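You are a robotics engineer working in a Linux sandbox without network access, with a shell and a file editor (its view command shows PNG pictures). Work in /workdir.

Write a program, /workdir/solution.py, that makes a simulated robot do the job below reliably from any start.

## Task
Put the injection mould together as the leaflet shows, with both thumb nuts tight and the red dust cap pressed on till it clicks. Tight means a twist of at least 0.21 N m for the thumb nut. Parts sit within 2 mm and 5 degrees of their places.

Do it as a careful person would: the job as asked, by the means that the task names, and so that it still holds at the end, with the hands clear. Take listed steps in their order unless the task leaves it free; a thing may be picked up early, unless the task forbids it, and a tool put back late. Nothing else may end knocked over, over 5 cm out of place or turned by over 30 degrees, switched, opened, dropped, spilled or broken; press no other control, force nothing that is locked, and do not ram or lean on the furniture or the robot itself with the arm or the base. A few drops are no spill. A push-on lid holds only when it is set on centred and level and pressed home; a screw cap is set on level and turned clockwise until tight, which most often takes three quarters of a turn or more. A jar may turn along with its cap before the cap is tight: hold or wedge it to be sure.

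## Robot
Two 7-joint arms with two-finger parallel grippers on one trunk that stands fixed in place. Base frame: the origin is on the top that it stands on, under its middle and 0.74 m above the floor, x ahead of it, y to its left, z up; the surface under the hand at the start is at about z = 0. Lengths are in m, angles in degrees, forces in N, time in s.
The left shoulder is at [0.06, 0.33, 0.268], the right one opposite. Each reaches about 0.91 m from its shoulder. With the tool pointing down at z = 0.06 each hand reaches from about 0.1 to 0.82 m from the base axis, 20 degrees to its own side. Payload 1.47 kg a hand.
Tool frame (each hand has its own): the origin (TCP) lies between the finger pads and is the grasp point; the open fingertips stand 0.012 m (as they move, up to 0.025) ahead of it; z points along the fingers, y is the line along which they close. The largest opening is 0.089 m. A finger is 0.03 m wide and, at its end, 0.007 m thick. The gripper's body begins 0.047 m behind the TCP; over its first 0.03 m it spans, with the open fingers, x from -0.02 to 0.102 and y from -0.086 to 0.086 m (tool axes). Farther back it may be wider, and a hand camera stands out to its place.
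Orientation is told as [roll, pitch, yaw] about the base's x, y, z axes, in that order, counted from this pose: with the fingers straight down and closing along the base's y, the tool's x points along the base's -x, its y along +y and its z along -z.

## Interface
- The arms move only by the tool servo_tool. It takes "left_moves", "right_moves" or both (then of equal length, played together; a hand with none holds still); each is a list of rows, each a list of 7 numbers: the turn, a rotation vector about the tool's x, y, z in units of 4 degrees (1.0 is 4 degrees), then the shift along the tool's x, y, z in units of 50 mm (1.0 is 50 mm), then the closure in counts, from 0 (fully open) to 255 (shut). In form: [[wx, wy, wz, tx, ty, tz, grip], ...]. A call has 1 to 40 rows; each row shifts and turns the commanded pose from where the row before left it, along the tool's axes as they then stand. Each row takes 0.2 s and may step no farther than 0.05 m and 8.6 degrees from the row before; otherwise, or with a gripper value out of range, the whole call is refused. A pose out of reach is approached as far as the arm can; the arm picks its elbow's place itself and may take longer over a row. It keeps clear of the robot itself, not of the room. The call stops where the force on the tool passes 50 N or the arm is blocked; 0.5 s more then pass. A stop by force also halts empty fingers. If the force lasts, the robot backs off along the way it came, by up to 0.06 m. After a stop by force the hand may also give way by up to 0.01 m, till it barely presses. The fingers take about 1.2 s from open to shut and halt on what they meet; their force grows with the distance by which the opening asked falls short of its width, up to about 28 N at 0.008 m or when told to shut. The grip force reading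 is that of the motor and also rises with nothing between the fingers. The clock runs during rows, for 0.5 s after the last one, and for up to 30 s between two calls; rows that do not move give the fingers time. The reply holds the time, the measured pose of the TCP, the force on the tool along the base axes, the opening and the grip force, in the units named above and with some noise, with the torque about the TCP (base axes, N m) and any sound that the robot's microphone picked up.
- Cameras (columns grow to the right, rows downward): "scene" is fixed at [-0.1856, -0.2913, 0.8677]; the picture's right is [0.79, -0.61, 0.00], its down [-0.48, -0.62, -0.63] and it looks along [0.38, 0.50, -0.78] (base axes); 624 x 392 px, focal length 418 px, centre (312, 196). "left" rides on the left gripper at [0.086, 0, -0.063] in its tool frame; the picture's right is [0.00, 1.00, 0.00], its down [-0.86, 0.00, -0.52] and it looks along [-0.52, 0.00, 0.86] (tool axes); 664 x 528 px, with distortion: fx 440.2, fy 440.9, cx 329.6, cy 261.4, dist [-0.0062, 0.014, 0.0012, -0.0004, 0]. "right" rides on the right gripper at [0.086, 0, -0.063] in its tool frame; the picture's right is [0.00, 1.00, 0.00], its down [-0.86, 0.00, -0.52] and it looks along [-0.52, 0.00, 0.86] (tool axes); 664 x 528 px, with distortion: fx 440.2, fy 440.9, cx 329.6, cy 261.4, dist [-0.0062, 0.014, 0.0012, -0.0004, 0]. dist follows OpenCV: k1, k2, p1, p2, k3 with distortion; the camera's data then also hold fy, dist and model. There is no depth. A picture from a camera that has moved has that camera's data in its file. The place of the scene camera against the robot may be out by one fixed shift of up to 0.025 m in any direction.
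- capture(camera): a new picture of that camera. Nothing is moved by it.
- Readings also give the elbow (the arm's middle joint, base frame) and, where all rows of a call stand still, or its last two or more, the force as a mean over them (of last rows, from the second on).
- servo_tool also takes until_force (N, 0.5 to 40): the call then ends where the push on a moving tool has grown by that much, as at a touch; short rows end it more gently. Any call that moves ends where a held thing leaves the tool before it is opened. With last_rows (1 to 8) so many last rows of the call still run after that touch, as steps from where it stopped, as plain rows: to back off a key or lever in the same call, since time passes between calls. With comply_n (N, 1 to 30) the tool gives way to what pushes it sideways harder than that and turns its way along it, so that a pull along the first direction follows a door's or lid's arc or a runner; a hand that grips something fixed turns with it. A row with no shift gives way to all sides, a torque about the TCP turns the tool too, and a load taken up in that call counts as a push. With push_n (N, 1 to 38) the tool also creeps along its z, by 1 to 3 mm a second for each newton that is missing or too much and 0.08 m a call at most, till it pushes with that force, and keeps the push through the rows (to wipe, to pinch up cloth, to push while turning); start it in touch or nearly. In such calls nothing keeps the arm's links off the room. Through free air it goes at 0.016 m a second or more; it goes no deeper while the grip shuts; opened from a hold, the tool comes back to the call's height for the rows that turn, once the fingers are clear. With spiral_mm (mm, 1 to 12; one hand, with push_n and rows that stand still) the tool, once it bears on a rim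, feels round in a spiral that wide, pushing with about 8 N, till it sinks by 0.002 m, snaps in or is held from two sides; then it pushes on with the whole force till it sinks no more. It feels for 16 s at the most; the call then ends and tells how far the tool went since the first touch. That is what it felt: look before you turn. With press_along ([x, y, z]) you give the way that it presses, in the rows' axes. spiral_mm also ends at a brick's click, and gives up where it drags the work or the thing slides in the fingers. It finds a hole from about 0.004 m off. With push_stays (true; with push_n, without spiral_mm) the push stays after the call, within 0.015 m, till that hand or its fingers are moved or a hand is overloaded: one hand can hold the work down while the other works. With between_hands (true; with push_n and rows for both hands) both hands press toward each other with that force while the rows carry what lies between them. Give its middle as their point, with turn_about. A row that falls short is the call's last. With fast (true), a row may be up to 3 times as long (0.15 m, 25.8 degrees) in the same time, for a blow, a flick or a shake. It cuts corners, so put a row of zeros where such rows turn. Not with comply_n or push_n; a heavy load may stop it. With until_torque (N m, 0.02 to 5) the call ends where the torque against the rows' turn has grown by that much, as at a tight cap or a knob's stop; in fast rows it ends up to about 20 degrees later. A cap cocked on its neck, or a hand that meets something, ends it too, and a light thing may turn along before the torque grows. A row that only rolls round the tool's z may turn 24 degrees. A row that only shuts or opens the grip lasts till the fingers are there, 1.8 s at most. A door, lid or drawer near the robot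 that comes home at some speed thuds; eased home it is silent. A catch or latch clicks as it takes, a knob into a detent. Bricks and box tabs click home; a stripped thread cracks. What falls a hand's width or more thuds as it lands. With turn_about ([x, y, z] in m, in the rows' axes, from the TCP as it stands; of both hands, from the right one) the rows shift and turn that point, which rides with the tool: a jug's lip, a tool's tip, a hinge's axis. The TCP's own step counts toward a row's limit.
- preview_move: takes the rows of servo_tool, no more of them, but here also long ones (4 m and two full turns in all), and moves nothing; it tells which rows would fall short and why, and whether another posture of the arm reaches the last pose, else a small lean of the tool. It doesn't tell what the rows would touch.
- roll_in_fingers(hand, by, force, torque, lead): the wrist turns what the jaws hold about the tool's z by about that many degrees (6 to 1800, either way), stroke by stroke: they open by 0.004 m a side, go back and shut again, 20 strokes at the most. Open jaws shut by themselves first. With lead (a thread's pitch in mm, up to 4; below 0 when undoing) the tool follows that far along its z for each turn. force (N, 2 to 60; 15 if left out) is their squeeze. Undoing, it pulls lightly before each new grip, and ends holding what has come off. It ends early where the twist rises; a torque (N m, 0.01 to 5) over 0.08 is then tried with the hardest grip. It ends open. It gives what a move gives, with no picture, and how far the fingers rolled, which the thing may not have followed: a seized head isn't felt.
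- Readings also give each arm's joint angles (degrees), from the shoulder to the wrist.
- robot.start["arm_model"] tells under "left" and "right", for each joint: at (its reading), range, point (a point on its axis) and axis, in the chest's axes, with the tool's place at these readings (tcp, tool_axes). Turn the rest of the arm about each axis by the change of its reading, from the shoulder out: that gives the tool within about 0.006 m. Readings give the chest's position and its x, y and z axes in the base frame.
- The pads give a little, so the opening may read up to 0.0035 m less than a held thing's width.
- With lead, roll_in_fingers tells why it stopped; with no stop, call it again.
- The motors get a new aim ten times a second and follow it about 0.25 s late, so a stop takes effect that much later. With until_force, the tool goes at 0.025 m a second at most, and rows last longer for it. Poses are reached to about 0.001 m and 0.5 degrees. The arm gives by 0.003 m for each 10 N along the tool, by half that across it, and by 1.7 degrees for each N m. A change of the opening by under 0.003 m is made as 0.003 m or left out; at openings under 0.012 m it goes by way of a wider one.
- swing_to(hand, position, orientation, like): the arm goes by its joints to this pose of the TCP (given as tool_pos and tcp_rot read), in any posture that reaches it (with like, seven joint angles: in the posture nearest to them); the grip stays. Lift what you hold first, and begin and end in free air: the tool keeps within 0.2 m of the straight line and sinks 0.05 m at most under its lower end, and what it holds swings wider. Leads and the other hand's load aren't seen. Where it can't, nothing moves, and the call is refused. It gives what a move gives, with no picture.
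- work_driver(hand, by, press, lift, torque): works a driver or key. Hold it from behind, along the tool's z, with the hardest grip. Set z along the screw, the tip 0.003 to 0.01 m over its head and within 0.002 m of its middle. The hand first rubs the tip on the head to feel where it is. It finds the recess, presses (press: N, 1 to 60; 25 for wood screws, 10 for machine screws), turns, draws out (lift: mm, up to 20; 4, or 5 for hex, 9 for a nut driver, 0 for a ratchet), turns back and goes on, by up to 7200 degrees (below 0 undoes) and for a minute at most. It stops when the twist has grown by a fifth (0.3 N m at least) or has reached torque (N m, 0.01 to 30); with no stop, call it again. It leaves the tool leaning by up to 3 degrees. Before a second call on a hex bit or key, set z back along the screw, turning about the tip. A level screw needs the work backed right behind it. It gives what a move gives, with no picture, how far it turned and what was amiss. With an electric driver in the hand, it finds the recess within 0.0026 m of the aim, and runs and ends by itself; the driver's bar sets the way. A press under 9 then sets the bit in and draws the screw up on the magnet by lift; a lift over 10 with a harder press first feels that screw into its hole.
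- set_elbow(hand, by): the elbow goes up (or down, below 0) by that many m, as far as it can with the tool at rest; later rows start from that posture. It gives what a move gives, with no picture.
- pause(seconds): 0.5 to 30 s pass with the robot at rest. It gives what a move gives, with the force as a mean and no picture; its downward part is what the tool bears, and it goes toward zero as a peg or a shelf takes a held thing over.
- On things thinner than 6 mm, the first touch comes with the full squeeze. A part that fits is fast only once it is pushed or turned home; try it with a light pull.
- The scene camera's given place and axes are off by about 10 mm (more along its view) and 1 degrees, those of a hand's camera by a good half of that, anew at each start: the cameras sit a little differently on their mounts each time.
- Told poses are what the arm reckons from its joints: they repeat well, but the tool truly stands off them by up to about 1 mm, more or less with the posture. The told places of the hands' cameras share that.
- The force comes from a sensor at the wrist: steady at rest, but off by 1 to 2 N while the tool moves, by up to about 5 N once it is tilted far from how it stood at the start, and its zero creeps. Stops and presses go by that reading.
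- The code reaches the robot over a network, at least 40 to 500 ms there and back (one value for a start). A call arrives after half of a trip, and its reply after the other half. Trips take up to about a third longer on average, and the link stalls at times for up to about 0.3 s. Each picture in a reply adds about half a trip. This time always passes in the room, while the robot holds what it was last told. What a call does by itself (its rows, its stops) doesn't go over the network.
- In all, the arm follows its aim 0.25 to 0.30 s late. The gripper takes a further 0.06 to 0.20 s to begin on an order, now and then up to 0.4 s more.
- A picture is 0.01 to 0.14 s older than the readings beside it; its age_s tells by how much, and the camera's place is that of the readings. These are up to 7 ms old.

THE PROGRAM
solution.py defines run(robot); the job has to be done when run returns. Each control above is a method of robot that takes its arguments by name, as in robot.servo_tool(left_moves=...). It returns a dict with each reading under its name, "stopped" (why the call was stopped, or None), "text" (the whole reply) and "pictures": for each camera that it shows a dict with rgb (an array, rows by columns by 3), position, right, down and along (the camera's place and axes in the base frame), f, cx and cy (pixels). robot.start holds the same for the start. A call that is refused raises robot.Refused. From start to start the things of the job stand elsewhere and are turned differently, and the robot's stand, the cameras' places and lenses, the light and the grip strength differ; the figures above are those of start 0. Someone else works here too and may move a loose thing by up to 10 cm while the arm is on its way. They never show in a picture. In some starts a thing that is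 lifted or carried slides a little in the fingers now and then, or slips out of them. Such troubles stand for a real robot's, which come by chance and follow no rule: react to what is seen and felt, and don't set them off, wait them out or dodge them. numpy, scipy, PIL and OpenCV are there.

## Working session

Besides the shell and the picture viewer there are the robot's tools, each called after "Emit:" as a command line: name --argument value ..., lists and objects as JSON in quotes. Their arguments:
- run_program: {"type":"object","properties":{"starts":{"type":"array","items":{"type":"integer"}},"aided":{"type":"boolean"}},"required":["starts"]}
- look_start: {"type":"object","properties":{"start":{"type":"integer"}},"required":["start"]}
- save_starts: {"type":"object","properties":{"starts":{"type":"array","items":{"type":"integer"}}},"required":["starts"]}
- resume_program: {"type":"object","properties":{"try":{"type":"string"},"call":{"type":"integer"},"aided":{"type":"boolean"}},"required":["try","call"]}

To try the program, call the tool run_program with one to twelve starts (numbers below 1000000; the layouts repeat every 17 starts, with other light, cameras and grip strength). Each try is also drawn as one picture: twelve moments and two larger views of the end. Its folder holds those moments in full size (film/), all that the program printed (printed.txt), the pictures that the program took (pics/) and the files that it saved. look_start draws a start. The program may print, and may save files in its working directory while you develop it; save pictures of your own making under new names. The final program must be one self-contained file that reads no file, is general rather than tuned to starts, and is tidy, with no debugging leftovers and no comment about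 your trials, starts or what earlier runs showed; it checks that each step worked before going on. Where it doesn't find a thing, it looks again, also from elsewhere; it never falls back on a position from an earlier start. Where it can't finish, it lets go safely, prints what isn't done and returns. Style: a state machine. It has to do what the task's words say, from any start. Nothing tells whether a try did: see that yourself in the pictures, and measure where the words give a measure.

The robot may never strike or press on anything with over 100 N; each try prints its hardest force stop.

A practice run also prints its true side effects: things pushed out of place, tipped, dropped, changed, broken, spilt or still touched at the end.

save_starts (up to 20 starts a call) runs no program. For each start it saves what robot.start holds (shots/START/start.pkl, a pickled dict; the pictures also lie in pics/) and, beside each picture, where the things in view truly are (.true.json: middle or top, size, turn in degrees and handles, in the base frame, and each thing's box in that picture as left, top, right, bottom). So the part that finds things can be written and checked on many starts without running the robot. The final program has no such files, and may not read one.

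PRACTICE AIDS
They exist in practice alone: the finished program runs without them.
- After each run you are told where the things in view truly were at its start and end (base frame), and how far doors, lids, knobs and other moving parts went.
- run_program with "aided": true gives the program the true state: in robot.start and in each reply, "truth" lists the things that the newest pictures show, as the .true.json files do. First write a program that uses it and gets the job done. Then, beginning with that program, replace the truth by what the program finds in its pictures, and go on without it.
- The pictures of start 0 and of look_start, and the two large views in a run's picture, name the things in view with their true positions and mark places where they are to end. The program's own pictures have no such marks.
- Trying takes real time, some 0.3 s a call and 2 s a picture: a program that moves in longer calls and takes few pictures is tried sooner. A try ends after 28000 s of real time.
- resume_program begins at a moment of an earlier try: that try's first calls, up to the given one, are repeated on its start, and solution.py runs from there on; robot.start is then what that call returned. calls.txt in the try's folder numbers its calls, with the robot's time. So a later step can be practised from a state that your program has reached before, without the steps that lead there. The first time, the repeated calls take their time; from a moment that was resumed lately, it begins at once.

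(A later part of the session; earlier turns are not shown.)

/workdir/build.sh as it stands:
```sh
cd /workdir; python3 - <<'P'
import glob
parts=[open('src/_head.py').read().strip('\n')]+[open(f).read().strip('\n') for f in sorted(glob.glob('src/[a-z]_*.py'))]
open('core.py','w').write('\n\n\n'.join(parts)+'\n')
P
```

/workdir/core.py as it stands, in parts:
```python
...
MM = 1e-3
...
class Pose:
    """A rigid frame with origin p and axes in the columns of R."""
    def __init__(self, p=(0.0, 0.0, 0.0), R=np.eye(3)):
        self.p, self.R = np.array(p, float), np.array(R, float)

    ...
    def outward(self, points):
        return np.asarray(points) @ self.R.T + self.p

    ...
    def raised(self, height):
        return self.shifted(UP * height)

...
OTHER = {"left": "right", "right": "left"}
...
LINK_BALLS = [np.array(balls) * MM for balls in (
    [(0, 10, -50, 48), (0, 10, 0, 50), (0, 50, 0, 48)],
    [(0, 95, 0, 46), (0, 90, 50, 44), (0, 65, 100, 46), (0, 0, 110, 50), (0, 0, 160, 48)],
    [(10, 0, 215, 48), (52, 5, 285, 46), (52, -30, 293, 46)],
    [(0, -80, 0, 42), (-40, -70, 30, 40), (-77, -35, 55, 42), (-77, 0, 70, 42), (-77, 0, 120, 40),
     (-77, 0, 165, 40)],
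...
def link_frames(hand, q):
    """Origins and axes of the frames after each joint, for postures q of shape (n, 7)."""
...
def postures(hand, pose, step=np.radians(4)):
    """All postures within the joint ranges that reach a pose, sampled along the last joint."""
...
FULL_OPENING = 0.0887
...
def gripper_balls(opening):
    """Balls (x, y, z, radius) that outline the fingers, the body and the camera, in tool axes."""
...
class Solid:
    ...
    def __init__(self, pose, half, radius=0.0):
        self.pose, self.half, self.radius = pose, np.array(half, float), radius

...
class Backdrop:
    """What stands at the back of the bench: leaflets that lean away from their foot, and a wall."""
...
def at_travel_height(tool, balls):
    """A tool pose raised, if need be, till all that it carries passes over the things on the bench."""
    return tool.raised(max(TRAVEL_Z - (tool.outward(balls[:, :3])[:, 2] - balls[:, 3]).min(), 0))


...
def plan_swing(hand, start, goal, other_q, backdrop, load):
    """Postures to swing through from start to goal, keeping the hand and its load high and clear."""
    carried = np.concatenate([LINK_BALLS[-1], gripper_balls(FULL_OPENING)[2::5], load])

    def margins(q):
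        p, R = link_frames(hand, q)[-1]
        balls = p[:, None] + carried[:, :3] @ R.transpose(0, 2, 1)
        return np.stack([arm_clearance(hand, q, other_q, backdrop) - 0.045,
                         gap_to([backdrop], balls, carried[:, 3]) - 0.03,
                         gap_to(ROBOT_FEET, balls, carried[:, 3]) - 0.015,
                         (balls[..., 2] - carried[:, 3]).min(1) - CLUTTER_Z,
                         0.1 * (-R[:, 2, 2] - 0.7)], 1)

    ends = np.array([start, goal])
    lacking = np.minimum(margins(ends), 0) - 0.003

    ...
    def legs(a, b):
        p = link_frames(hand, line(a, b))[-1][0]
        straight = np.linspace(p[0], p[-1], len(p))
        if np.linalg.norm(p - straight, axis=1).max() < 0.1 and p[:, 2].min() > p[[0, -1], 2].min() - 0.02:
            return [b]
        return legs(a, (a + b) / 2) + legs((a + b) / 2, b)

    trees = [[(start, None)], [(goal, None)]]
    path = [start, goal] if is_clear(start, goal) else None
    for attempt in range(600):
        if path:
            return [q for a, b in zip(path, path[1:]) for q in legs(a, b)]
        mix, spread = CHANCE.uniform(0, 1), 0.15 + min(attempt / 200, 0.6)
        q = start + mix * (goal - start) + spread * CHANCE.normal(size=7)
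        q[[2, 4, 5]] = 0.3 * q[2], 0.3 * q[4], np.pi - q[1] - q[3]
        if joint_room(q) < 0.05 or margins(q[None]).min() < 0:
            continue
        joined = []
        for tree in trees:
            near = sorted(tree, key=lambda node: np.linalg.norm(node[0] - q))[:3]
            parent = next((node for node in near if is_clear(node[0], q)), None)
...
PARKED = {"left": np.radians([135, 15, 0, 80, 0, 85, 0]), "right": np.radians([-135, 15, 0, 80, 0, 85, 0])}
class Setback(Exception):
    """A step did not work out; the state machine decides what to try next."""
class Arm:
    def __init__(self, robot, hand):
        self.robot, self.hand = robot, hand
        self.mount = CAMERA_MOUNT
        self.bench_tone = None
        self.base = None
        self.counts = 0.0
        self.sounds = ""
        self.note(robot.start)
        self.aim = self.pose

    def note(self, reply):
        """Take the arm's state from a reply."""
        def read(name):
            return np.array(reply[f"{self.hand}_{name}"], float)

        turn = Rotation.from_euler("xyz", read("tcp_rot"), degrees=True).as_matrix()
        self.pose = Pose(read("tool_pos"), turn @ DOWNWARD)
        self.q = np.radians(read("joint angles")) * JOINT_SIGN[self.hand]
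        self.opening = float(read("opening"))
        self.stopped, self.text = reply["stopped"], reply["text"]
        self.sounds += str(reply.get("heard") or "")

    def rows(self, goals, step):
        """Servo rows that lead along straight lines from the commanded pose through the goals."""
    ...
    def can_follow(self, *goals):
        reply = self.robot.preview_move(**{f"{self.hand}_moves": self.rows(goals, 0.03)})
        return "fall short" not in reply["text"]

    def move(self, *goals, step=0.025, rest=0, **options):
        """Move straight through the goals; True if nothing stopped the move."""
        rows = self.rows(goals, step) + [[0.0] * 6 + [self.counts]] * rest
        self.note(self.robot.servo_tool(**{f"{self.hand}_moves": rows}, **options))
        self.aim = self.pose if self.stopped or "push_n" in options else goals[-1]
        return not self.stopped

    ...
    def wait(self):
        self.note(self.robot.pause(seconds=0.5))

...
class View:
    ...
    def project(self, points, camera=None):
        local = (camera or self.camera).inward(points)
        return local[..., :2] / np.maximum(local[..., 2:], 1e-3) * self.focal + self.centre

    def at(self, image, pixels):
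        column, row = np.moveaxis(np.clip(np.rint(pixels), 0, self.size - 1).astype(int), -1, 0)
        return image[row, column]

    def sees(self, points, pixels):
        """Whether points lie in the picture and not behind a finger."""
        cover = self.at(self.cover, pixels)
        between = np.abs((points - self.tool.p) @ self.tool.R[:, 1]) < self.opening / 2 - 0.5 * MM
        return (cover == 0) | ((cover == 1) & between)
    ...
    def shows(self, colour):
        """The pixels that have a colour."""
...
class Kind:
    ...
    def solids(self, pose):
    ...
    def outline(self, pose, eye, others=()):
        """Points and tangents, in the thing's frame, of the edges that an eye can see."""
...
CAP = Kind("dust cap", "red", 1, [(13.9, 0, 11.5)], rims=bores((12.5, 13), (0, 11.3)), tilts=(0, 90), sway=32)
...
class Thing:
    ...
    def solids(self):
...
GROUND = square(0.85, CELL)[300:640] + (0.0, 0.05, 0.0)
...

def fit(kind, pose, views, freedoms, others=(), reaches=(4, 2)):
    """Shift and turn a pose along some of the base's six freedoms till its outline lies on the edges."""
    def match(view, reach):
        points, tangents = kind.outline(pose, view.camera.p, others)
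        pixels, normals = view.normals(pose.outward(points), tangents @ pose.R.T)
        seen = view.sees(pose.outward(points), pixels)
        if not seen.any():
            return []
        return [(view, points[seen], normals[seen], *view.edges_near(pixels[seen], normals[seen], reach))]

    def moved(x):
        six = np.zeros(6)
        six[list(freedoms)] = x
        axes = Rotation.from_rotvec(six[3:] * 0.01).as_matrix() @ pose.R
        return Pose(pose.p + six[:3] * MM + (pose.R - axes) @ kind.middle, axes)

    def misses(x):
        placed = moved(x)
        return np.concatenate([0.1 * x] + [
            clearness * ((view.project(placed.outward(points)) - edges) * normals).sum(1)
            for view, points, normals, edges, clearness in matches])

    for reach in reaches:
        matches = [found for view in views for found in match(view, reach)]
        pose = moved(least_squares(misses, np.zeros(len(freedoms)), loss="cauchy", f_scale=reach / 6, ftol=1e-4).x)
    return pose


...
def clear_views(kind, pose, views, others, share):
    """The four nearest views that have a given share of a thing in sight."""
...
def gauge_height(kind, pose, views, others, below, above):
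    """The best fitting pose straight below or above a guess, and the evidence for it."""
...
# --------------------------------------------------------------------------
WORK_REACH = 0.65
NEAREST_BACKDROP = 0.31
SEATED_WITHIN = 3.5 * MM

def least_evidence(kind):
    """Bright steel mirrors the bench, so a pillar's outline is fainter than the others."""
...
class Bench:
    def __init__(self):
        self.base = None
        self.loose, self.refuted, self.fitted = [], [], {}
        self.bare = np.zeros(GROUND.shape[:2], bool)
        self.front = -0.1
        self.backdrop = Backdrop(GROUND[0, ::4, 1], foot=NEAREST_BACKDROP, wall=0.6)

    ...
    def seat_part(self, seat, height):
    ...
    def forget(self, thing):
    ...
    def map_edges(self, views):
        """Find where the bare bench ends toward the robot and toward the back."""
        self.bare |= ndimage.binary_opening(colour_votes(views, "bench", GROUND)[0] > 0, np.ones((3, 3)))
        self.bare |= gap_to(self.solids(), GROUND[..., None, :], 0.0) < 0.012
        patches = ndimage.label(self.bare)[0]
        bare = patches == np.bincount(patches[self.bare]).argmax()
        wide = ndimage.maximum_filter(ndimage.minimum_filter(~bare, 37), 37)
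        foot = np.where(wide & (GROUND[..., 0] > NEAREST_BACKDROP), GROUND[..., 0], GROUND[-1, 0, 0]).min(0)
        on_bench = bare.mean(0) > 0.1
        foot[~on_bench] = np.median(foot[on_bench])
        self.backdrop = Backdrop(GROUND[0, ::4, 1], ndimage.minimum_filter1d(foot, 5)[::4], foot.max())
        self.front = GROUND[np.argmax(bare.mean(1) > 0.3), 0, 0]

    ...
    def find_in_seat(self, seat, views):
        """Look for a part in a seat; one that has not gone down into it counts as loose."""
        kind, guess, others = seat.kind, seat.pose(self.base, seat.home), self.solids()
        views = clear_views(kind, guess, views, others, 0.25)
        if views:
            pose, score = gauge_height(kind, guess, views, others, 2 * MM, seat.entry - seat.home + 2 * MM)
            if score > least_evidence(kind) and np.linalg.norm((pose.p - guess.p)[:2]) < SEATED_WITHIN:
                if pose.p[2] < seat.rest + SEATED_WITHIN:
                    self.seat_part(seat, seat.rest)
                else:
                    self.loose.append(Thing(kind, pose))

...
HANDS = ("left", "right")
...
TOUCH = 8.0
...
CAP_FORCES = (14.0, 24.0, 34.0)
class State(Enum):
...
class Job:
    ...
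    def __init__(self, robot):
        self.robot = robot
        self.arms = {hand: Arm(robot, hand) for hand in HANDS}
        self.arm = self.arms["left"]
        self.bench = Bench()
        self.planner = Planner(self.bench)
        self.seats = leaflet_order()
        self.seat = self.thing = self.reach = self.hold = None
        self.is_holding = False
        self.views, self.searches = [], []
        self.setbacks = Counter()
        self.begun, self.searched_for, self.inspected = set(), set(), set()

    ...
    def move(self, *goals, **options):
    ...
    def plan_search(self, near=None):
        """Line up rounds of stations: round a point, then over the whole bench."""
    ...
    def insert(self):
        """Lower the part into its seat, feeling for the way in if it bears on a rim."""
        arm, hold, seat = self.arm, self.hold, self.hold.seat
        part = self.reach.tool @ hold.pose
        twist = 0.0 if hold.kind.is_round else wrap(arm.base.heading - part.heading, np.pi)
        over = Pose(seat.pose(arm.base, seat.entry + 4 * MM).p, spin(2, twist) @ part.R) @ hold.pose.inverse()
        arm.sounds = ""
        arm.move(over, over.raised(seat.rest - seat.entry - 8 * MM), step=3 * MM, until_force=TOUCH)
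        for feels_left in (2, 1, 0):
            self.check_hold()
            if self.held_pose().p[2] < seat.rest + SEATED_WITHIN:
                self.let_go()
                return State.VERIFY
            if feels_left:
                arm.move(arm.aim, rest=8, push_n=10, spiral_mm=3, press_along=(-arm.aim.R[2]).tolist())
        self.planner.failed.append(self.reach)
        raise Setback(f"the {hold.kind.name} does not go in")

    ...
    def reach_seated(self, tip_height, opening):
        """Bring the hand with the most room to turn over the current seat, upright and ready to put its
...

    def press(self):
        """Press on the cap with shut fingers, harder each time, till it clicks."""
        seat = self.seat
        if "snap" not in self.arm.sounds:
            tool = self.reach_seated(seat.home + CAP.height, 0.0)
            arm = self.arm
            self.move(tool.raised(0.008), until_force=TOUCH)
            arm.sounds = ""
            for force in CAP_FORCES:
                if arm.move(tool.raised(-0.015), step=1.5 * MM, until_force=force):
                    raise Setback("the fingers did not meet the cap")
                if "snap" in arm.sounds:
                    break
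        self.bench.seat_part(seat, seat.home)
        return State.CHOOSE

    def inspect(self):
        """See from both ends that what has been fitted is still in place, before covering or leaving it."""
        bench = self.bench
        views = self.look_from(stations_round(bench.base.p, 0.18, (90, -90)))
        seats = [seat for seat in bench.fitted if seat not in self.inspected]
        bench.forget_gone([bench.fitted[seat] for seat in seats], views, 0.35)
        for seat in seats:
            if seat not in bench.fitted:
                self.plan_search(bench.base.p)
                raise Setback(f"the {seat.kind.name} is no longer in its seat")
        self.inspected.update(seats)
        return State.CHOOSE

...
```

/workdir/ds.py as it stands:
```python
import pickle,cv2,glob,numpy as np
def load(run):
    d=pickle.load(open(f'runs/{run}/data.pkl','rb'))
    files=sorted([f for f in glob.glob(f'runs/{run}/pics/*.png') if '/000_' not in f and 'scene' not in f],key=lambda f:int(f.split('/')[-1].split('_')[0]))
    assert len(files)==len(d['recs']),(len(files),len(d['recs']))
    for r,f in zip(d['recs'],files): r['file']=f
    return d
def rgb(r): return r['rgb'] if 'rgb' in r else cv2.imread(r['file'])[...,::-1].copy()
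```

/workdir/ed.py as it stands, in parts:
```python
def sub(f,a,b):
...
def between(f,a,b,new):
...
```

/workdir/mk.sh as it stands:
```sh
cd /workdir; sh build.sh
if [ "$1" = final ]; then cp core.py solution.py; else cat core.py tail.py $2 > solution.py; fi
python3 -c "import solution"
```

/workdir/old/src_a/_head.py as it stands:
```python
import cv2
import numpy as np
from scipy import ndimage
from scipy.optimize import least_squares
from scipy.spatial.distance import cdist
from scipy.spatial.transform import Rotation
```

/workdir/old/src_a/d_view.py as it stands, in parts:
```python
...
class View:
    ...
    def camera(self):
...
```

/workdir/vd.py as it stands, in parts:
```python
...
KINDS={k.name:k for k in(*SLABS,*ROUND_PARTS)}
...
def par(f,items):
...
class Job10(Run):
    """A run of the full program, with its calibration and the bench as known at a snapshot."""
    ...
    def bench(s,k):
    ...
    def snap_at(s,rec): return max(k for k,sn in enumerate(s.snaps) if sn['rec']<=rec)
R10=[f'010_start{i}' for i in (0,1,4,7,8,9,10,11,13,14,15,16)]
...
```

```bash
cd /workdir; tail -22 runs/014_start3/log.txt | cut -c1-220; for d in runs/010_* runs/014_*; do echo $d $(grep -A30 "^== dust cap" $d/log.txt | grep -E "snap|PRESS" | cut -c1-60 | tr '\n' '|' | cut -c1-200); done
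```

```text
   call 941 servo_tool {'until_force': 8.0} stopped in row 14 (right hand): the force on the tool changed by as much as tcp [ 1.1  1.6 80.7] F [-0.6, 0.3, 1.0] []
942 1920s pic159 VERIFY
   gauge locating ring 1 [ 0.2 -0.2  0.3] 0.84
    | truth-est [-0.2 -0.9  0. ] tilt 180
== dust cap [ 455.9 -179.     6.2] tilt 0 right hd 90 lean -0 c 0.34  cpu 0
945 1922s pic160 APPROACH
    | truth-est [-0.5 -1.1 -0.3] tilt 0
950 1927s pic161 GRASP
   held [ 0.8 -0.1 26.4] open 28.0 right hd 90 lean -0 c 0.34  | truth-est [-0.1 -1.9 -0.3] tilt 0
954 1935s pic162 CARRY
   gauge dust cap 1 [ 0. -0. -0.] 0.83
   held [ 0.8 -0.1 26.4] open 28.0 right hd 90 lean -0 c 0.28  | truth-est [-0.3 -0.6  0.5] tilt 0
960 1941s pic163 INSERT
   call 961 servo_tool {'until_force': 8.0} stopped in row 10 (right hand): the force on the tool changed by as much as tcp [ 0.1 -0.7 88.1] F [-0.4, 0.1, 1.1] []
   HEARD 962 servo_tool snap
962 1946s pic163 VERIFY
   gauge dust cap 1 [0.5 0.2 1.4] 0.89
    | truth-est [ 0.8 -0.9 -0.3] tilt 0
965 1948s pic164 PRESS
965 1948s pic164 INSPECT
973 1959s pic166 FINISH
The mould is assembled.
runs/010_start0
runs/010_start1 525 1119s pic89 PRESS| HEARD 531 servo_tool snap| call 531 servo_tool {'until_force': 14.0} stopped in row |
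runs/010_start10 HEARD 530 servo_tool snap| call 530 servo_tool {'push_n': 10} stopped in row 7 (left|534 1213s pic90 PRESS|
runs/010_start11 538 1126s pic94 PRESS| HEARD 543 servo_tool snap| call 543 servo_tool {'until_force': 14.0} stopped in row |
runs/010_start13 499 1103s pic90 PRESS| HEARD 504 servo_tool snap| call 504 servo_tool {'until_force': 14.0} stopped in row |
runs/010_start14
runs/010_start15
runs/010_start16 HEARD 460 servo_tool snap| call 460 servo_tool {'push_n': 10} stopped in row 9 (righ|464 1141s pic89 PRESS|
runs/010_start4 544 1141s pic96 PRESS| HEARD 549 servo_tool snap| call 549 servo_tool {'until_force': 14.0} stopped in row |
runs/010_start7 480 1051s pic90 PRESS| HEARD 485 servo_tool snap| call 485 servo_tool {'until_force': 14.0} stopped in row |
runs/010_start8 498 1019s pic88 PRESS| HEARD 503 servo_tool snap| call 503 servo_tool {'until_force': 14.0} stopped in row |
runs/010_start9 HEARD 573 servo_tool snap|576 1281s pic102 PRESS|
runs/014_start0 1168 2462s pic195 PRESS|1178 2488s pic195 PRESS|1187 2504s pic195 PRESS|
runs/014_start12 1038 1988s pic179 PRESS| HEARD 1044 servo_tool snap| call 1044 servo_tool {'until_force': 14.0} stopped in row|
runs/014_start14 1069 2265s pic179 PRESS| HEARD 1089 servo_tool snap| call 1089 servo_tool {'until_force': 14.0} stopped in row|
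runs/014_start15 1083 2301s pic196 PRESS|
runs/014_start2 1018 1958s pic174 PRESS|1026 1976s pic174 PRESS|1034 1988s pic174 PRESS|
runs/014_start3 HEARD 962 servo_tool snap|965 1948s pic164 PRESS|
runs/014_start5
runs/014_start6 829 1765s pic146 PRESS| HEARD 835 servo_tool snap| call 835 servo_tool {'until_force': 14.0} stopped in row |
```

```bash
cd /workdir; cat > t43.py <<'E'
from vd import *
R14=[f'014_start{i}' for i in (0,2,3,5,6,12,14,15)]
def near_q(hand,tool,q):
    Q=postures(hand,tool)
    return Q[np.linalg.norm(Q-q,axis=1).argmin()] if len(Q) else None
def f(name):
    r=Job10(name);out=[]
    for i,rec in enumerate(r.recs[:-1]):
        n=r.recs[i+1]
        if rec['tag'].startswith('grasp') and n['tag'].startswith('carry'):
            b=r.bench(r.snap_at(i));h=rec['hand'];ends=[]
            load=np.array([[0,0,0.04,0.005]])
            for x in (rec,n):
                t=at_travel_height(Pose(x['p'],x['R']),np.concatenate([gripper_balls(x['opening']),load]));ends.append(near_q(h,t,x['q']))
            t0=time.time();path=plan_swing(h,*ends,PARKED[OTHER[h]],b.backdrop,load)
            if path is None: out.append((name,rec['tag'],None));continue
            Q=np.concatenate([np.linspace(a,c,10) for a,c in zip([ends[0]]+path,path)]);p=link_frames(h,Q)[-1][0]
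            out.append((name,rec['tag'],len(path),p[:,2].max().round(3),np.linalg.norm(np.diff(p,axis=0),axis=1).sum().round(2),np.linalg.norm(p[0]-p[-1]).round(2),p[:,0].min().round(2),p[:,0].max().round(2),np.degrees(np.abs(ends[0]-ends[1])).round(0),round(time.time()-t0,1)))
    return out
res=sum(par(f,R14+R10),[])
print(len(res),'none',sum(x[2] is None for x in res));res=[x for x in res if x[2]]
print('zmax pct',np.percentile([x[3] for x in res],[10,50,75,90,95,99]),'len',np.percentile([x[4] for x in res],[10,50,75,90,95,99]),'legs',np.mean([x[2] for x in res]),'cpu',np.max([x[-1] for x in res]))
for x in sorted(res,key=lambda x:-x[3])[:22]: print(*x)
E
python3 t43.py
```

```text
295 none 0
zmax pct [0.15 0.15 0.17 0.23 0.27 0.34] len [0.12 0.26 0.38 0.53 0.67 1.05] legs 1.2745762711864406 cpu 0.4
014_start2 grasp sprue bush 5 0.646 1.7 0.03 0.12 0.52 [105.   9.  89.  49.  23.  53.  70.] 0.2
014_start2 grasp core pin 6 0.578 1.58 0.25 0.08 0.41 [ 82.  50.  47.   0.   3.  25. 152.] 0.4
014_start2 grasp core insert 3 0.354 0.82 0.4 0.23 0.55 [ 90.  97.   9. 108.  17.  53. 124.] 0.0
014_start12 grasp thumb nut 3 0.336 0.66 0.01 0.3 0.42 [ 17.  31.  25.  30.   5.  28. 171.] 0.0
014_start6 grasp sprue bush 2 0.318 0.54 0.31 0.38 0.44 [ 90.  54.  52.  53.  19.  19. 123.] 0.0
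014_start15 grasp guide pillar 2 0.318 0.55 0.22 0.36 0.43 [78. 75. 42. 83. 34. 55. 84.] 0.0
014_start3 grasp core pin 6 0.302 1.04 0.25 0.29 0.59 [ 67.  29.  29.  22.  14.  44. 215.] 0.0
014_start6 grasp core pin 2 0.302 0.6 0.49 0.39 0.5 [ 61.  26.   2.  34.   0.   7. 259.] 0.0
014_start3 grasp core pin 5 0.301 0.86 0.57 0.27 0.52 [ 75.   1.   1.  10.  18.  72. 306.] 0.1
014_start0 grasp guide pillar 2 0.3 0.67 0.46 0.33 0.5 [124.  63.  31.  70.  56.  31.  89.] 0.0
014_start14 grasp sprue bush 3 0.293 0.75 0.59 0.27 0.4 [167.  76.  34.  80.  83.  50.  99.] 0.1
014_start0 grasp sprue bush 2 0.29 0.64 0.21 0.17 0.43 [  3.  68.  33.  82.   8.  56. 190.] 0.0
010_start10 grasp guide pillar 4 0.29 0.77 0.31 0.14 0.27 [118.  26. 134.  20.  14.  33. 152.] 0.1
014_start15 grasp thumb nut 3 0.278 0.68 0.02 0.27 0.39 [  5.  37.  17.  48.  16.  45. 188.] 0.0
014_start2 grasp sprue bush 3 0.275 0.66 0.22 0.11 0.4 [ 15.  59.  48.  48.  11.  18. 153.] 0.0
014_start15 grasp guide pillar 2 0.267 0.49 0.03 0.37 0.43 [ 64.  42.  59.  43.  16.  40. 100.] 0.0
014_start3 grasp core insert 2 0.265 0.47 0.38 0.12 0.28 [  2.  26.  35.  21.   6.  38. 135.] 0.0
014_start0 grasp guide pillar 3 0.252 1.13 0.43 0.33 0.47 [121.  66.  44.  75.  79.  54.  61.] 0.0
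014_start12 grasp thumb nut 3 0.252 0.8 0.32 0.1 0.53 [ 49.  56.  81.  68.  24.  38. 100.] 0.0
014_start0 grasp core pin 3 0.249 0.48 0.05 0.36 0.52 [ 51.  32.  34.  38.  17.  35. 137.] 0.0
014_start3 grasp thumb nut 7 0.249 1.04 0.09 0.3 0.54 [ 56.  27.  44.  20.  24.   3. 112.] 0.0
014_start12 grasp sprue bush 2 0.249 0.49 0.02 0.35 0.42 [  1.  28.   6.  31.   1.  27. 176.] 0.0
```

```bash
cd /workdir; tail -22 runs/014_start15/log.txt | cut -c1-220; for d in 010_start10 010_start16 010_start9 010_start1 010_start4; do echo "## $d"; tail -12 runs/$d/log.txt | cut -c1-170; done; python3 - <<'E'
import pickle,glob
for d in sorted(glob.glob('runs/010_*')+glob.glob('runs/014_*')):
    r=pickle.load(open(d+'/data.pkl','rb'))['recs']
    print(d,[[ (t['name'][:5],t['centre'][2],t.get('foot_top_z')) for t in x['truth'] if t['name'] in('dust cap','sprue bush')] for x in r[-3:][::2]])
E
```

```text
    | truth-est [-0.1  1.3 -0.3] tilt 180
1019 2194s pic180 GRASP
   held [-3.1  0.  22.8] open 27.4 right hd -30 lean 32 c 11.15  | truth-est [ 0.4  0.6 -0.3] tilt 180
1023 2203s pic181 CARRY
   HEARD 1025 swing_to thud
   call 1025 swing_to {} stopped (right hand): the held thing left the tool; the commanded pose is n tcp [ 256.4 -235.8  359.7] F [0.3, 2.0, 2.7] ['heard: thud']
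carry: stopped (right hand): the held thing left the tool; the commanded pose is now the measured one
1025 2207s pic181 RECOVER
recover: the dust cap is not in the fingers
1027 2210s pic181 RECOVER
1028 2212s pic181 SEARCH
   new  gone [] missing ['dust cap'] cpu 2
1040 2231s pic184 SEARCH
   gauge dust cap 4 [-1.3  0.3 -1.9] 0.57
   new  gone [] missing [] cpu 2
1083 2301s pic196 PRESS
   call 1088 servo_tool {'until_force': 14.0} stopped in row 13 (right hand): the force on the tool changed by as much as tcp [ 0.3 -0.1 94.5] F [0.1, 0.3, 1.7] []
   call 1089 servo_tool {'until_force': 24.0} stopped in row 7 (right hand): the force on the tool changed by as much as  tcp [ 0.5 -0.1 94.5] F [-0.3, -0.5, 2.0] []
   call 1090 servo_tool {'until_force': 34.0} stopped in row 9 (right hand): the force on the tool changed by as much as  tcp [ 0.7  0.1 94.5] F [0.1, -0.1, 1.6] []
1090 2322s pic196 INSPECT
1098 2336s pic198 FINISH
The mould is assembled.
## 010_start10
   held [ 0.1 -0.1 26.9] open 27.9 left hd 90 lean -0 c 0.23  | truth-est [-0.1  0.4  0.4] tilt 0
528 1204s pic89 INSERT
   call 529 servo_tool {'until_force': 8.0} stopped in row 9 (left hand): the force on the tool changed by as much as w tcp [ 1.  -0.7 95.1] F [0.2, 0.0, 0.3] []
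   HEARD 530 servo_tool snap
   call 530 servo_tool {'push_n': 10} stopped in row 7 (left hand): it sank and bears again, or is held from two  tcp [ 0.5 -0.4 87.8] F [-0.2, 0.0, 1.1] ['heard: snap']
531 1210s pic89 VERIFY
   gauge dust cap 1 [0.8 0.4 1.2] 0.87
    | truth-est [ 0.1  0.2 -1.3] tilt 0
534 1213s pic90 PRESS
534 1213s pic90 INSPECT
541 1224s pic92 FINISH
The mould is assembled.
## 010_start16
   held [-0.1  0.  27.2] open 27.5 right hd 90 lean -0 c 0.20  | truth-est [ 0.1  0.1 -0.6] tilt 0
458 1129s pic88 INSERT
   call 459 servo_tool {'until_force': 8.0} stopped in row 9 (right hand): the force on the tool changed by as much as  tcp [ 1.2  0.7 95.7] F [-1.0, 0.5, 0.3] []
   HEARD 460 servo_tool snap
   call 460 servo_tool {'push_n': 10} stopped in row 9 (right hand): it sank and bears again, or is held from two tcp [ 0.1 -0.1 85.2] F [-0.9, -0.8, 0.4] ['heard: snap']
461 1138s pic88 VERIFY
   gauge dust cap 1 [0.3 0.  1.4] 0.90
    | truth-est [-0.  -0.9 -1.3] tilt 0
464 1141s pic89 PRESS
464 1141s pic89 INSPECT
471 1153s pic91 FINISH
The mould is assembled.
## 010_start9
   gauge dust cap 1 [ 0. -0. -0.] 0.72
   held [ 0.1 -0.1 27.5] open 27.6 right hd 90 lean -0 c 0.15  | truth-est [-0.2  0.5  0.7] tilt 0
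571 1274s pic101 INSERT
   call 572 servo_tool {'until_force': 8.0} stopped in row 10 (right hand): the force on the tool changed by as much as tcp [ 0.3  0.4 89. ] F [-0.2, 0.0, 0.8] []
   HEARD 573 servo_tool snap
573 1279s pic101 VERIFY
   gauge dust cap 1 [-0.1  0.   1.1] 0.85
    | truth-est [-0.3  0.2 -0.3] tilt 0
576 1281s pic102 PRESS
576 1281s pic102 INSPECT
583 1292s pic104 FINISH
The mould is assembled.
## 010_start1
   held [ 0.4 -0.  26.5] open 27.6 left hd 90 lean -0 c 0.26  | truth-est [ 0.8 -0.2 -0.4] tilt 0
520 1112s pic88 INSERT
   call 521 servo_tool {'until_force': 8.0} stopped in row 10 (left hand): the force on the tool changed by as much as  tcp [ 0.4 -0.6 88.8] F [-0.1, 1.9, 4.2] []
522 1117s pic88 VERIFY
   gauge dust cap 1 [ 0.2 -0.   1.6] 0.87
    | truth-est [ 0.6  0.1 -0.3] tilt 0
525 1119s pic89 PRESS
   HEARD 531 servo_tool snap
   call 531 servo_tool {'until_force': 14.0} stopped in row 11 (left hand): the force on the tool changed by as much as  tcp [ 0.6 -0.3 97.4] F [-0.2, 1.7, 2.1] ['heard: 
531 1128s pic89 INSPECT
539 1138s pic91 FINISH
The mould is assembled.
## 010_start4
   held [-1.2  0.1 27.2] open 27.5 left hd 90 lean -0 c 0.17  | truth-est [-0.  -0.5 -0.2] tilt 0
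539 1134s pic95 INSERT
   call 540 servo_tool {'until_force': 8.0} stopped in row 10 (left hand): the force on the tool changed by as much as  tcp [ 0.3  0.1 88.9] F [-0.7, 1.0, 1.6] []
541 1138s pic95 VERIFY
   gauge dust cap 1 [0.4 0.1 2.2] 0.86
    | truth-est [-0.1 -0.8 -0.3] tilt 0
544 1141s pic96 PRESS
   HEARD 549 servo_tool snap
   call 549 servo_tool {'until_force': 14.0} stopped in row 11 (left hand): the force on the tool changed by as much as  tcp [ 0.9 -0.9 97.6] F [-0.5, 0.7, 1.2] ['heard: 
549 1149s pic96 INSPECT
557 1161s pic98 FINISH
The mould is assembled.
runs/010_start0 [[('sprue', 0.02, [0.0, 0.04]), ('dust ', 0.006, [0.0, 0.013])], [('sprue', 0.02, [0.0, 0.04]), ('dust ', 0.006, [0.0, 0.013])]]
runs/010_start1 [[('sprue', 0.05, [0.031, 0.07]), ('dust ', 0.068, [0.062, 0.074])], [('sprue', 0.05, [0.031, 0.07]), ('dust ', 0.067, [0.061, 0.073])]]
runs/010_start10 [[('sprue', 0.05, [0.031, 0.07]), ('dust ', 0.067, [0.061, 0.073])], [('sprue', 0.05, [0.031, 0.07]), ('dust ', 0.067, [0.061, 0.073])]]
runs/010_start11 [[('sprue', 0.05, [0.031, 0.07]), ('dust ', 0.068, [0.062, 0.074])], [('sprue', 0.05, [0.031, 0.07]), ('dust ', 0.067, [0.061, 0.073])]]
runs/010_start13 [[('sprue', 0.05, [0.031, 0.07]), ('dust ', 0.068, [0.062, 0.074])], [('sprue', 0.05, [0.031, 0.07]), ('dust ', 0.067, [0.061, 0.073])]]
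runs/010_start14 [[('dust ', 0.006, [0.0, 0.013])], [('dust ', 0.006, [0.0, 0.013])]]
runs/010_start15 [[('sprue', 0.05, [0.031, 0.07]), ('dust ', 0.006, [0.0, 0.013])], [('sprue', 0.05, [0.031, 0.07]), ('dust ', 0.093, [0.087, 0.099])]]
runs/010_start16 [[('sprue', 0.05, [0.031, 0.07]), ('dust ', 0.067, [0.061, 0.073])], [('sprue', 0.05, [0.031, 0.07]), ('dust ', 0.067, [0.061, 0.073])]]
runs/010_start4 [[('sprue', 0.05, [0.031, 0.07]), ('dust ', 0.068, [0.062, 0.074])], [('sprue', 0.05, [0.031, 0.07]), ('dust ', 0.067, [0.061, 0.073])]]
runs/010_start7 [[('sprue', 0.05, [0.031, 0.07]), ('dust ', 0.068, [0.062, 0.074])], [('sprue', 0.05, [0.031, 0.07]), ('dust ', 0.067, [0.061, 0.073])]]
runs/010_start8 [[('sprue', 0.05, [0.031, 0.07]), ('dust ', 0.068, [0.062, 0.074])], [('sprue', 0.05, [0.031, 0.07]), ('dust ', 0.067, [0.061, 0.073])]]
runs/010_start9 [[('sprue', 0.05, [0.031, 0.07]), ('dust ', 0.068, [0.062, 0.074])], [('sprue', 0.05, [0.031, 0.07]), ('dust ', 0.068, [0.062, 0.074])]]
runs/014_start0 [[('sprue', 0.05, [0.031, 0.07]), ('dust ', 0.009, [0.003, 0.016])], [('sprue', 0.05, [0.031, 0.07]), ('dust ', 0.009, [0.003, 0.016])]]
runs/014_start12 [[('sprue', 0.05, [0.031, 0.07]), ('dust ', 0.068, [0.062, 0.074])], [('sprue', 0.05, [0.031, 0.07]), ('dust ', 0.067, [0.061, 0.073])]]
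runs/014_start14 [[('sprue', 0.05, [0.031, 0.07]), ('dust ', 0.068, [0.062, 0.074])], [('dust ', 0.067, [0.061, 0.073])]]
runs/014_start15 [[('sprue', 0.05, [0.031, 0.07]), ('dust ', 0.017, [-0.002, 0.036])], [('sprue', 0.05, [0.031, 0.07]), ('dust ', 0.017, [-0.002, 0.036])]]
runs/014_start2 [[('sprue', 0.05, [0.031, 0.07]), ('dust ', 0.006, [0.0, 0.013])], [('sprue', 0.05, [0.031, 0.07]), ('dust ', 0.006, [0.0, 0.013])]]
runs/014_start3 [[('sprue', 0.05, [0.031, 0.07]), ('dust ', 0.068, [0.062, 0.074])], [('sprue', 0.05, [0.031, 0.07]), ('dust ', 0.068, [0.062, 0.074])]]
runs/014_start5 [[('sprue', 0.02, [0.0, 0.04]), ('dust ', 0.006, [0.0, 0.013])], [('sprue', 0.02, [0.0, 0.04]), ('dust ', 0.006, [0.0, 0.013])]]
runs/014_start6 [[('sprue', 0.05, [0.031, 0.07]), ('dust ', 0.068, [0.062, 0.074])], [('sprue', 0.05, [0.031, 0.07]), ('dust ', 0.067, [0.061, 0.073])]]
```

```bash
cd /workdir; cat ed.py; python3 - <<'E'
from ed import *
sub('f','''def fit(kind''','''def colour_share(kind, pose, views, others):
    """How much of the surface just inside a thing's outline shows the colour of its kind."""
    shown = []
    for view in views:
        points = pose.outward(kind.outline(pose, view.camera.p, others)[0] * (0.8, 0.8, 1))
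        pixels = view.project(points)
        shown += view.at(view.shows(kind.colour), pixels)[view.sees(points, pixels)].tolist()
    return np.mean(shown) if shown else 0.0


def fit(kind''')
E
sh build.sh; cat > t44.py <<'E'
from vd import *
R14=[f'014_start{i}' for i in (0,2,3,5,6,12,14,15)]
def f(name):
    r=Job10(name);out=[]
    for i,rec in enumerate(r.recs):
        tag=rec['tag'].split()[0]
        if tag not in('verify','search','inspect','approach') or not rec['truth']: continue
        k=r.snap_at(i);sn=r.snaps[k];b=r.bench(k)
        if sn['seat'] is None: continue
        seat=r.seats[sn['seat']];v=None
        b.fitted.pop(seat,None);guess=seat.pose(b.base,seat.home);others=b.solids()
        if np.linalg.norm(rec['p']-guess.p)>0.45: continue
        v=r.view(i)
        if not clear_views(seat.kind,guess,[v],others,0.25): continue
        mid=guess.outward(seat.kind.middle)
        there=any(t['name']==seat.kind.name and np.linalg.norm((t['centre']-mid)[:2])<0.004 and abs(t['centre'][2]-mid[2])<0.012 for t in rec['truth'])
        pose,score=gauge_height(seat.kind,guess,[v],others,2*MM,seat.entry-seat.home+2*MM)
        out.append((seat.kind.name,there,tag,score,colour_share(seat.kind,pose,[v],others),name,i,(pose.p-guess.p)*1e3))
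    return out
res=sum(par(f,R14+R10),[]);pickle.dump(res,open('tmp/t44.pkl','wb'))
for k in KINDS:
    for there in(True,False):
        x=np.array([(r[3],r[4]) for r in res if r[0]==k and r[1]==there])
        if len(x): print(f'{k:14s}',there,len(x),'score',np.percentile(x[:,0],[0,10,50,90,100]),'colour',np.percentile(x[:,1],[0,10,50,90,100]),least_evidence(KINDS[k]))
E
time python3 t44.py
```

```text
def sub(f,a,b):
    f=f if '/' in f or f=='tail.py' else __import__('glob').glob(f'/workdir/src/{f}_*.py')[0]
    s=open(f).read();assert s.count(a)==1,(f,a,s.count(a));open(f,'w').write(s.replace(a,b))
def between(f,a,b,new):
    f=__import__('glob').glob(f'/workdir/src/{f}_*.py')[0];s=open(f).read();i=s.index(a);j=s.index(b,i);open(f,'w').write(s[:i]+new+s[j:])
cavity plate   True 19 score [0.82 0.82 0.84 0.85 0.86] colour [0.9  0.91 0.91 0.92 0.94] 0.62
cavity plate   False 49 score [0.05 0.12 0.25 0.37 0.39] colour [0.11 0.48 0.73 0.74 0.81] 0.62
dust cap       True 13 score [0.85 0.85 0.89 0.9  0.91] colour [1. 1. 1. 1. 1.] 0.52
dust cap       False 27 score [0.2  0.36 0.58 0.71 0.81] colour [0. 0. 0. 0. 0.] 0.52
core insert    True 40 score [0.66 0.69 0.72 0.79 0.81] colour [0.82 0.83 0.94 0.96 0.99] 0.52
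core insert    False 40 score [-0.14 -0.04  0.14  0.28  0.44] colour [0. 0. 0. 0. 0.] 0.52
sprue bush     True 17 score [0.8  0.83 0.86 0.9  0.91] colour [0.88 0.89 0.94 0.96 0.98] 0.52
sprue bush     False 33 score [-0.    0.03  0.13  0.25  0.34] colour [0. 0. 0. 0. 0.] 0.52
thumb nut      True 37 score [0.78 0.8  0.85 0.88 0.89] colour [0.94 0.96 0.98 1.   1.  ] 0.52
thumb nut      False 66 score [-0.07 -0.02  0.08  0.18  0.24] colour [0. 0. 0. 0. 0.] 0.52
locating ring  True 17 score [0.82 0.84 0.86 0.88 0.89] colour [0.47 0.5  0.59 0.64 0.67] 0.52
locating ring  False 4 score [0.07 0.08 0.13 0.31 0.38] colour [0.   0.01 0.24 0.61 0.68] 0.52
core pin       True 39 score [0.53 0.65 0.7  0.75 0.78] colour [0.45 0.5  0.61 0.71 0.72] 0.52
core pin       False 50 score [-0.12 -0.03  0.16  0.25  0.68] colour [0.   0.   0.   0.45 0.8 ] 0.52
guide pillar   True 79 score [0.33 0.58 0.66 0.72 0.77] colour [0.65 0.95 1.   1.   1.  ] 0.42
guide pillar   False 49 score [-0.05  0.03  0.13  0.22  0.3 ] colour [0.06 0.2  0.82 0.96 1.  ] 0.42
real	0m40.793s
user	1m12.862s
sys	0m6.047s
```

```bash
cd /workdir; python3 - <<'E'
import pickle,numpy as np
np.set_printoptions(suppress=True,precision=1)
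res=pickle.load(open('tmp/t44.pkl','rb'))
for r in res:
    if (r[1] and r[3]<0.6) or (not r[1] and r[3]>0.4 and r[0]!='dust cap'): print(*r[:3],'%.2f %.2f'%r[3:5],*r[5:])
E
```

```text
core pin False search 0.57 0.00 014_start3 58 [ 0.1 -0.7 -5.4]
core insert False search 0.44 0.00 014_start5 27 [0.1 0.  4. ]
core pin False search 0.68 0.00 014_start5 63 [ -0.3   0.3 -10.6]
guide pillar True verify 0.59 1.00 014_start12 63 [ 0.3 -0.1  0.5]
guide pillar True verify 0.59 1.00 014_start12 74 [ 0.3 -0.1  0.4]
guide pillar True verify 0.59 1.00 014_start14 74 [ 0.4 -0.  -0.4]
guide pillar True verify 0.53 0.99 014_start14 82 [ 0.4  0.  -0.4]
guide pillar True verify 0.55 1.00 010_start1 51 [ 0.2  0.  -0.2]
guide pillar True verify 0.60 1.00 010_start7 51 [ 0.  0. -0.]
core pin True verify 0.59 0.67 010_start9 39 [-0.2 -0.  -0. ]
guide pillar True verify 0.43 1.00 010_start9 57 [-0.2 -0.  -0.1]
guide pillar True search 0.44 0.92 010_start9 58 [-0.3  0.1  1.2]
guide pillar True search 0.33 1.00 010_start9 60 [ 0.1 -0.  -1.1]
guide pillar True search 0.58 1.00 010_start9 61 [-0.  -0.5 -0.2]
core pin True verify 0.53 0.45 010_start10 39 [-0.4 -0.3 -0.1]
guide pillar True verify 0.55 1.00 010_start13 55 [-0.1  0.  -0.7]
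guide pillar True verify 0.56 0.97 010_start14 49 [ 0.   0.  -0.1]
guide pillar True verify 0.47 1.00 010_start15 57 [-0.1 -0.  -0.4]
```

```bash
cd /workdir; python3 - <<'E'
from ed import *
sub('g','''            if score > least_evidence(kind) and np.linalg.norm((pose.p - guess.p)[:2]) < SEATED_WITHIN:
''','''            if (score > 0.85 * least_evidence(kind) and colour_share(kind, pose, views, others) > 0.25
                    and np.linalg.norm((pose.p - guess.p)[:2]) < SEATED_WITHIN):
''')
between('g','        bare = patches ==','        self.front = GROUND','''        depth = GROUND[..., 0]
        bare = (patches == np.bincount(patches[self.bare]).argmax()) & (depth < WORK_DEPTH)
        wide = ndimage.maximum_filter(ndimage.minimum_filter(~bare, 37), 37)
        foot = np.where(wide & (depth > NEAREST_BACKDROP), depth, WORK_DEPTH).min(0)
        on_bench = bare.mean(0) > 0.1
        wall = foot.max() - UNSEEN_MARGIN * ~on_bench
        foot = ndimage.minimum_filter1d(np.where(on_bench, foot, wall), 5)
        self.backdrop = Backdrop(GROUND[0, ::4, 1], foot[::4], wall[::4])
''')
sub('g','''WORK_REACH = 0.65
NEAREST_BACKDROP = 0.31
''','''WORK_REACH, WORK_DEPTH = 0.65, 0.68
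NEAREST_BACKDROP = 0.31
UNSEEN_MARGIN = 0.12
''')
sub('g','foot=NEAREST_BACKDROP, wall=0.6)','foot=NEAREST_BACKDROP, wall=WORK_DEPTH - UNSEEN_MARGIN)')
sub('g','''"""Find where the bare bench ends toward the robot and toward the back."""''','''"""Find where the bare bench ends toward the robot and toward the back.
        Beyond its ends, more distance is kept from the wall, for what may stand out from it."""''')
# swings: low and gentle with a load
sub('b','''    """Postures to swing through from start to goal, keeping the hand and its load high and clear."""
    carried = np.concatenate([LINK_BALLS[-1], gripper_balls(FULL_OPENING)[2::5], load])
''','''    """Postures to swing through from start to goal, clear of everything.  A load is carried in short,
    and so gentle, swings and not much higher than it has to be."""
    carried = np.concatenate([LINK_BALLS[-1], gripper_balls(FULL_OPENING)[2::5], load])
    ends = np.array([start, goal])
    headroom, stride = (0.04, 0.07) if len(load) else (np.inf, np.inf)
    ceiling = link_frames(hand, ends)[-1][0][:, 2].max() + headroom
''')
sub('b','''                         0.1 * (-R[:, 2, 2] - 0.7)], 1)

    ends = np.array([start, goal])
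''','''                         ceiling - p[:, 2], 0.1 * (-R[:, 2, 2] - 0.7)], 1)

''')
sub('b','''        if np.linalg.norm(p - straight, axis=1).max() < 0.1 and p[:, 2].min() > p[[0, -1], 2].min() - 0.02:
            return [b]
''','''        if (np.linalg.norm(p - straight, axis=1).max() < 0.1 and p[:, 2].min() > p[[0, -1], 2].min() - 0.02
                and np.linalg.norm(np.diff(p, axis=0), axis=1).sum() < stride):
            return [b]
''')
sub('b','''        mix, spread =''','''        ceiling += 0.5 * MM
        mix, spread =''')
# sounds shared by both arms
sub('c','''    def __init__(self, robot, hand):
        self.robot, self.hand = robot, hand
''','''    def __init__(self, robot, hand, heard):
        self.robot, self.hand, self.heard = robot, hand, heard
''')
sub('c','''        self.sounds = ""
''','')
sub('c','''        self.sounds += str(reply.get("heard") or "")

    def rows''','''        self.listen(reply)

    def listen(self, reply):
        if reply.get("heard"):
            self.heard.append(str(reply["heard"]))

    def rows''')
sub('c','''        self.sounds += str(reply.get("heard") or "")
        return View''','''        self.listen(reply)
        return View''')
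sub('c','''        return "fall short" not in''','''        self.listen(reply)
        return "fall short" not in''')
sub('i','''        self.arms = {hand: Arm(robot, hand) for hand in HANDS}''','''        self.heard = []
        self.arms = {hand: Arm(robot, hand, self.heard) for hand in HANDS}''')
sub('i','''        arm.sounds = ""
        arm.move(over,''','''        self.heard.clear()
        arm.move(over,''')
between('i','    def press(self):','    def inspect(self):','''    def press(self):
        """Press on the cap with shut fingers, harder each time, till it has clicked."""
        seat = self.seat
        tool = self.reach_seated(seat.home + CAP.height, 0.0)
        self.move(tool.raised(0.008), until_force=TOUCH)
        for force in CAP_FORCES:
            self.arm.move(tool.raised(-0.015), step=1.5 * MM, until_force=force)
            self.arm.wait()
            if any("snap" in sound for sound in self.heard):
                self.bench.seat_part(seat, seat.home)
                return State.CHOOSE
        self.bench.forget(self.bench.fitted[seat])
        self.plan_search(tool.p)
        raise Setback("the cap does not click")

''')
E
sh build.sh; python3 t43.py | head -14; grep -n "sounds\|Arm(" *.py | grep -v "^core\|^solution\|^asm\|^dev\|^e1\|^exp" | head
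```

```text
295 none 1
zmax pct [0.15 0.15 0.17 0.18 0.19 0.26] len [0.12 0.26 0.37 0.52 0.65 1.12] legs 6.493197278911564 cpu 0.7
014_start2 grasp core pin 52 0.444 2.55 0.25 0.16 0.54 [ 82.  50.  47.   0.   3.  25. 152.] 0.7
014_start12 grasp thumb nut 8 0.288 0.39 0.01 0.42 0.48 [ 17.  31.  25.  30.   5.  28. 171.] 0.2
014_start3 grasp core pin 18 0.271 0.89 0.25 0.27 0.5 [ 67.  29.  29.  22.  14.  44. 215.] 0.2
014_start6 grasp core pin 20 0.261 0.97 0.03 0.24 0.47 [ 40.  13.  11.   8.  40.  15. 133.] 0.2
014_start3 grasp thumb nut 8 0.252 0.37 0.09 0.36 0.44 [ 56.  27.  44.  20.  24.   3. 112.] 0.1
014_start3 grasp core pin 20 0.248 1.05 0.57 0.22 0.47 [ 75.   1.   1.  10.  18.  72. 306.] 0.1
014_start2 grasp sprue bush 14 0.245 0.62 0.22 0.18 0.4 [ 15.  59.  48.  48.  11.  18. 153.] 0.2
014_start12 grasp thumb nut 26 0.226 1.14 0.32 0.1 0.42 [ 49.  56.  81.  68.  24.  38. 100.] 0.1
014_start12 grasp sprue bush 16 0.208 0.8 0.02 0.38 0.51 [  1.  28.   6.  31.   1.  27. 176.] 0.1
014_start15 grasp guide pillar 7 0.208 0.31 0.22 0.33 0.4 [78. 75. 42. 83. 34. 55. 84.] 0.1
014_start15 grasp thumb nut 10 0.205 0.58 0.02 0.23 0.48 [  5.  37.  17.  48.  16.  45. 188.] 0.1
014_start14 grasp sprue bush 27 0.204 1.3 0.59 0.16 0.47 [167.  76.  34.  80.  83.  50.  99.] 0.1
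gather.py:15:    arms={h:Arm(robot,h) for h in('left','right')}
vd.py:11:        s.name=name;d=load(name);s.recs=d['recs'];s.base=d['base'];s.arms={h:FakeArm(h) for h in('left','right')}
```

```bash
cd /workdir; cat t39.py; cat mkres.py
```

```text
from vd import *
def desc(r):
    R = r.tool.R; return f"{r.hand[0]} lean {np.degrees(np.arctan2(-R[2,0],-R[2,2])):.0f} c{r.cost:.1f}"
def one(name):
    out=[]
    for r,b,t,far,near,mv in drops(name):
        k=KINDS[t['name']];c=np.array(t['centre']);t0=time.time()
        if c[2]>0.03 or t['tilt']==0 and c[0]<0.55: continue
        vs=[r.view(i) for i in far];b.map_edges(vs+[r.view(i) for i in range(22)])
        b.loose=[o for o in b.loose if not(o.kind.is_round and o.kind is not k and ROUND_PARTS.index(o.kind)<ROUND_PARTS.index(k))]
        G=square(0.04,CELL)+lifted(c,0);n=len(b.loose)
        b.accept([f for tilt in k.tilts for f in b.sightings(k,tilt,0.0,vs,G)])
        if len(b.loose)==n: out.append(f'{k.name[-6:]} {name[9:]}:{far[0]} none');continue
        th=b.loose[n];seat=next(s for s in leaflet_order() if s.kind is k);P=Planner(b);line=f"{k.name[-6:]} {name[9:]}:{far[0]} {c[:2]}"
        for _ in range(5):
            t0=time.time();plan=P.grasp([th],seat);line+=f" | t{np.degrees(th.pose.tilt):.0f} "
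            if not plan: line+='NO PLAN';break
            reach,_,hold=plan;b.forget(th);pl=P.placement(reach.hand,hold);line+='seat' if hold.seat else f"{desc(reach)} > {np.degrees(hold.lean):.0f} w{hold.width*1e3:.0f} {hold.pose.outward(k.middle)[[0,2]]*1e3//1} {time.time()-t0:.0f}s"
            if hold.seat: break
            p=pl.tool@hold.pose;th=Thing(k,k.resting(np.eye(3),lifted(p.outward(k.middle),0)) if p.tilt<0.7 else p);b.loose.append(th)
        out.append(line)
    return out
print('\n'.join(sorted(sum(par(one,R11),[]))))
import sys,pickle,base64,subprocess
run,call=sys.argv[1],int(sys.argv[2])
sn=[s for s in pickle.load(open(f'runs/{run}/data.pkl','rb'))['snaps'] if s['call']<=call and s['state']=='CHOOSE'][-1]
print('resume at call',sn['call'])
extra=open(sys.argv[3]).read() if len(sys.argv)>3 else '\nExp = DevJob\n'
open('tmp/res.py','w').write(extra+f'''
import base64
class Resumed(Exp):
    def __init__(s, robot):
        super().__init__(robot); sn = pickle.loads(base64.b64decode({base64.b64encode(pickle.dumps(sn))!r})); b = s.bench; robot.n = sn['call']
        for h, a in sn['arms'].items():
            m = s.arms[h]; m.mount = Pose(*a['mount']); m.base = Pose(*a['base']); m.bench_tone = a['bench_tone']; m.counts = a['counts']
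        b.base = Pose(*sn['base']); b.front = sn['front']; b.bare = np.unpackbits(sn['bare'])[:b.bare.size].reshape(b.bare.shape) > 0; b.backdrop.__dict__.update(sn['backdrop']); un = lambda t: Thing(KINDS[t[0]], Pose(t[1], t[2]))
        b.loose = [un(t) for t in sn['loose']]; b.fitted = {{s.seats[i]: un(t) for i, t in sn['fitted'].items()}}; s.arm = s.arms[sn['hand']]
        s.begun = set(s.seats[:(sn['seat'] or 0) + 1])
        if hasattr(s, 'resumed'): s.resumed()
_run2 = run
def run(robot): _run2(robot, Resumed)
''')
subprocess.run('sh mk.sh dev tmp/res.py',shell=True)
```

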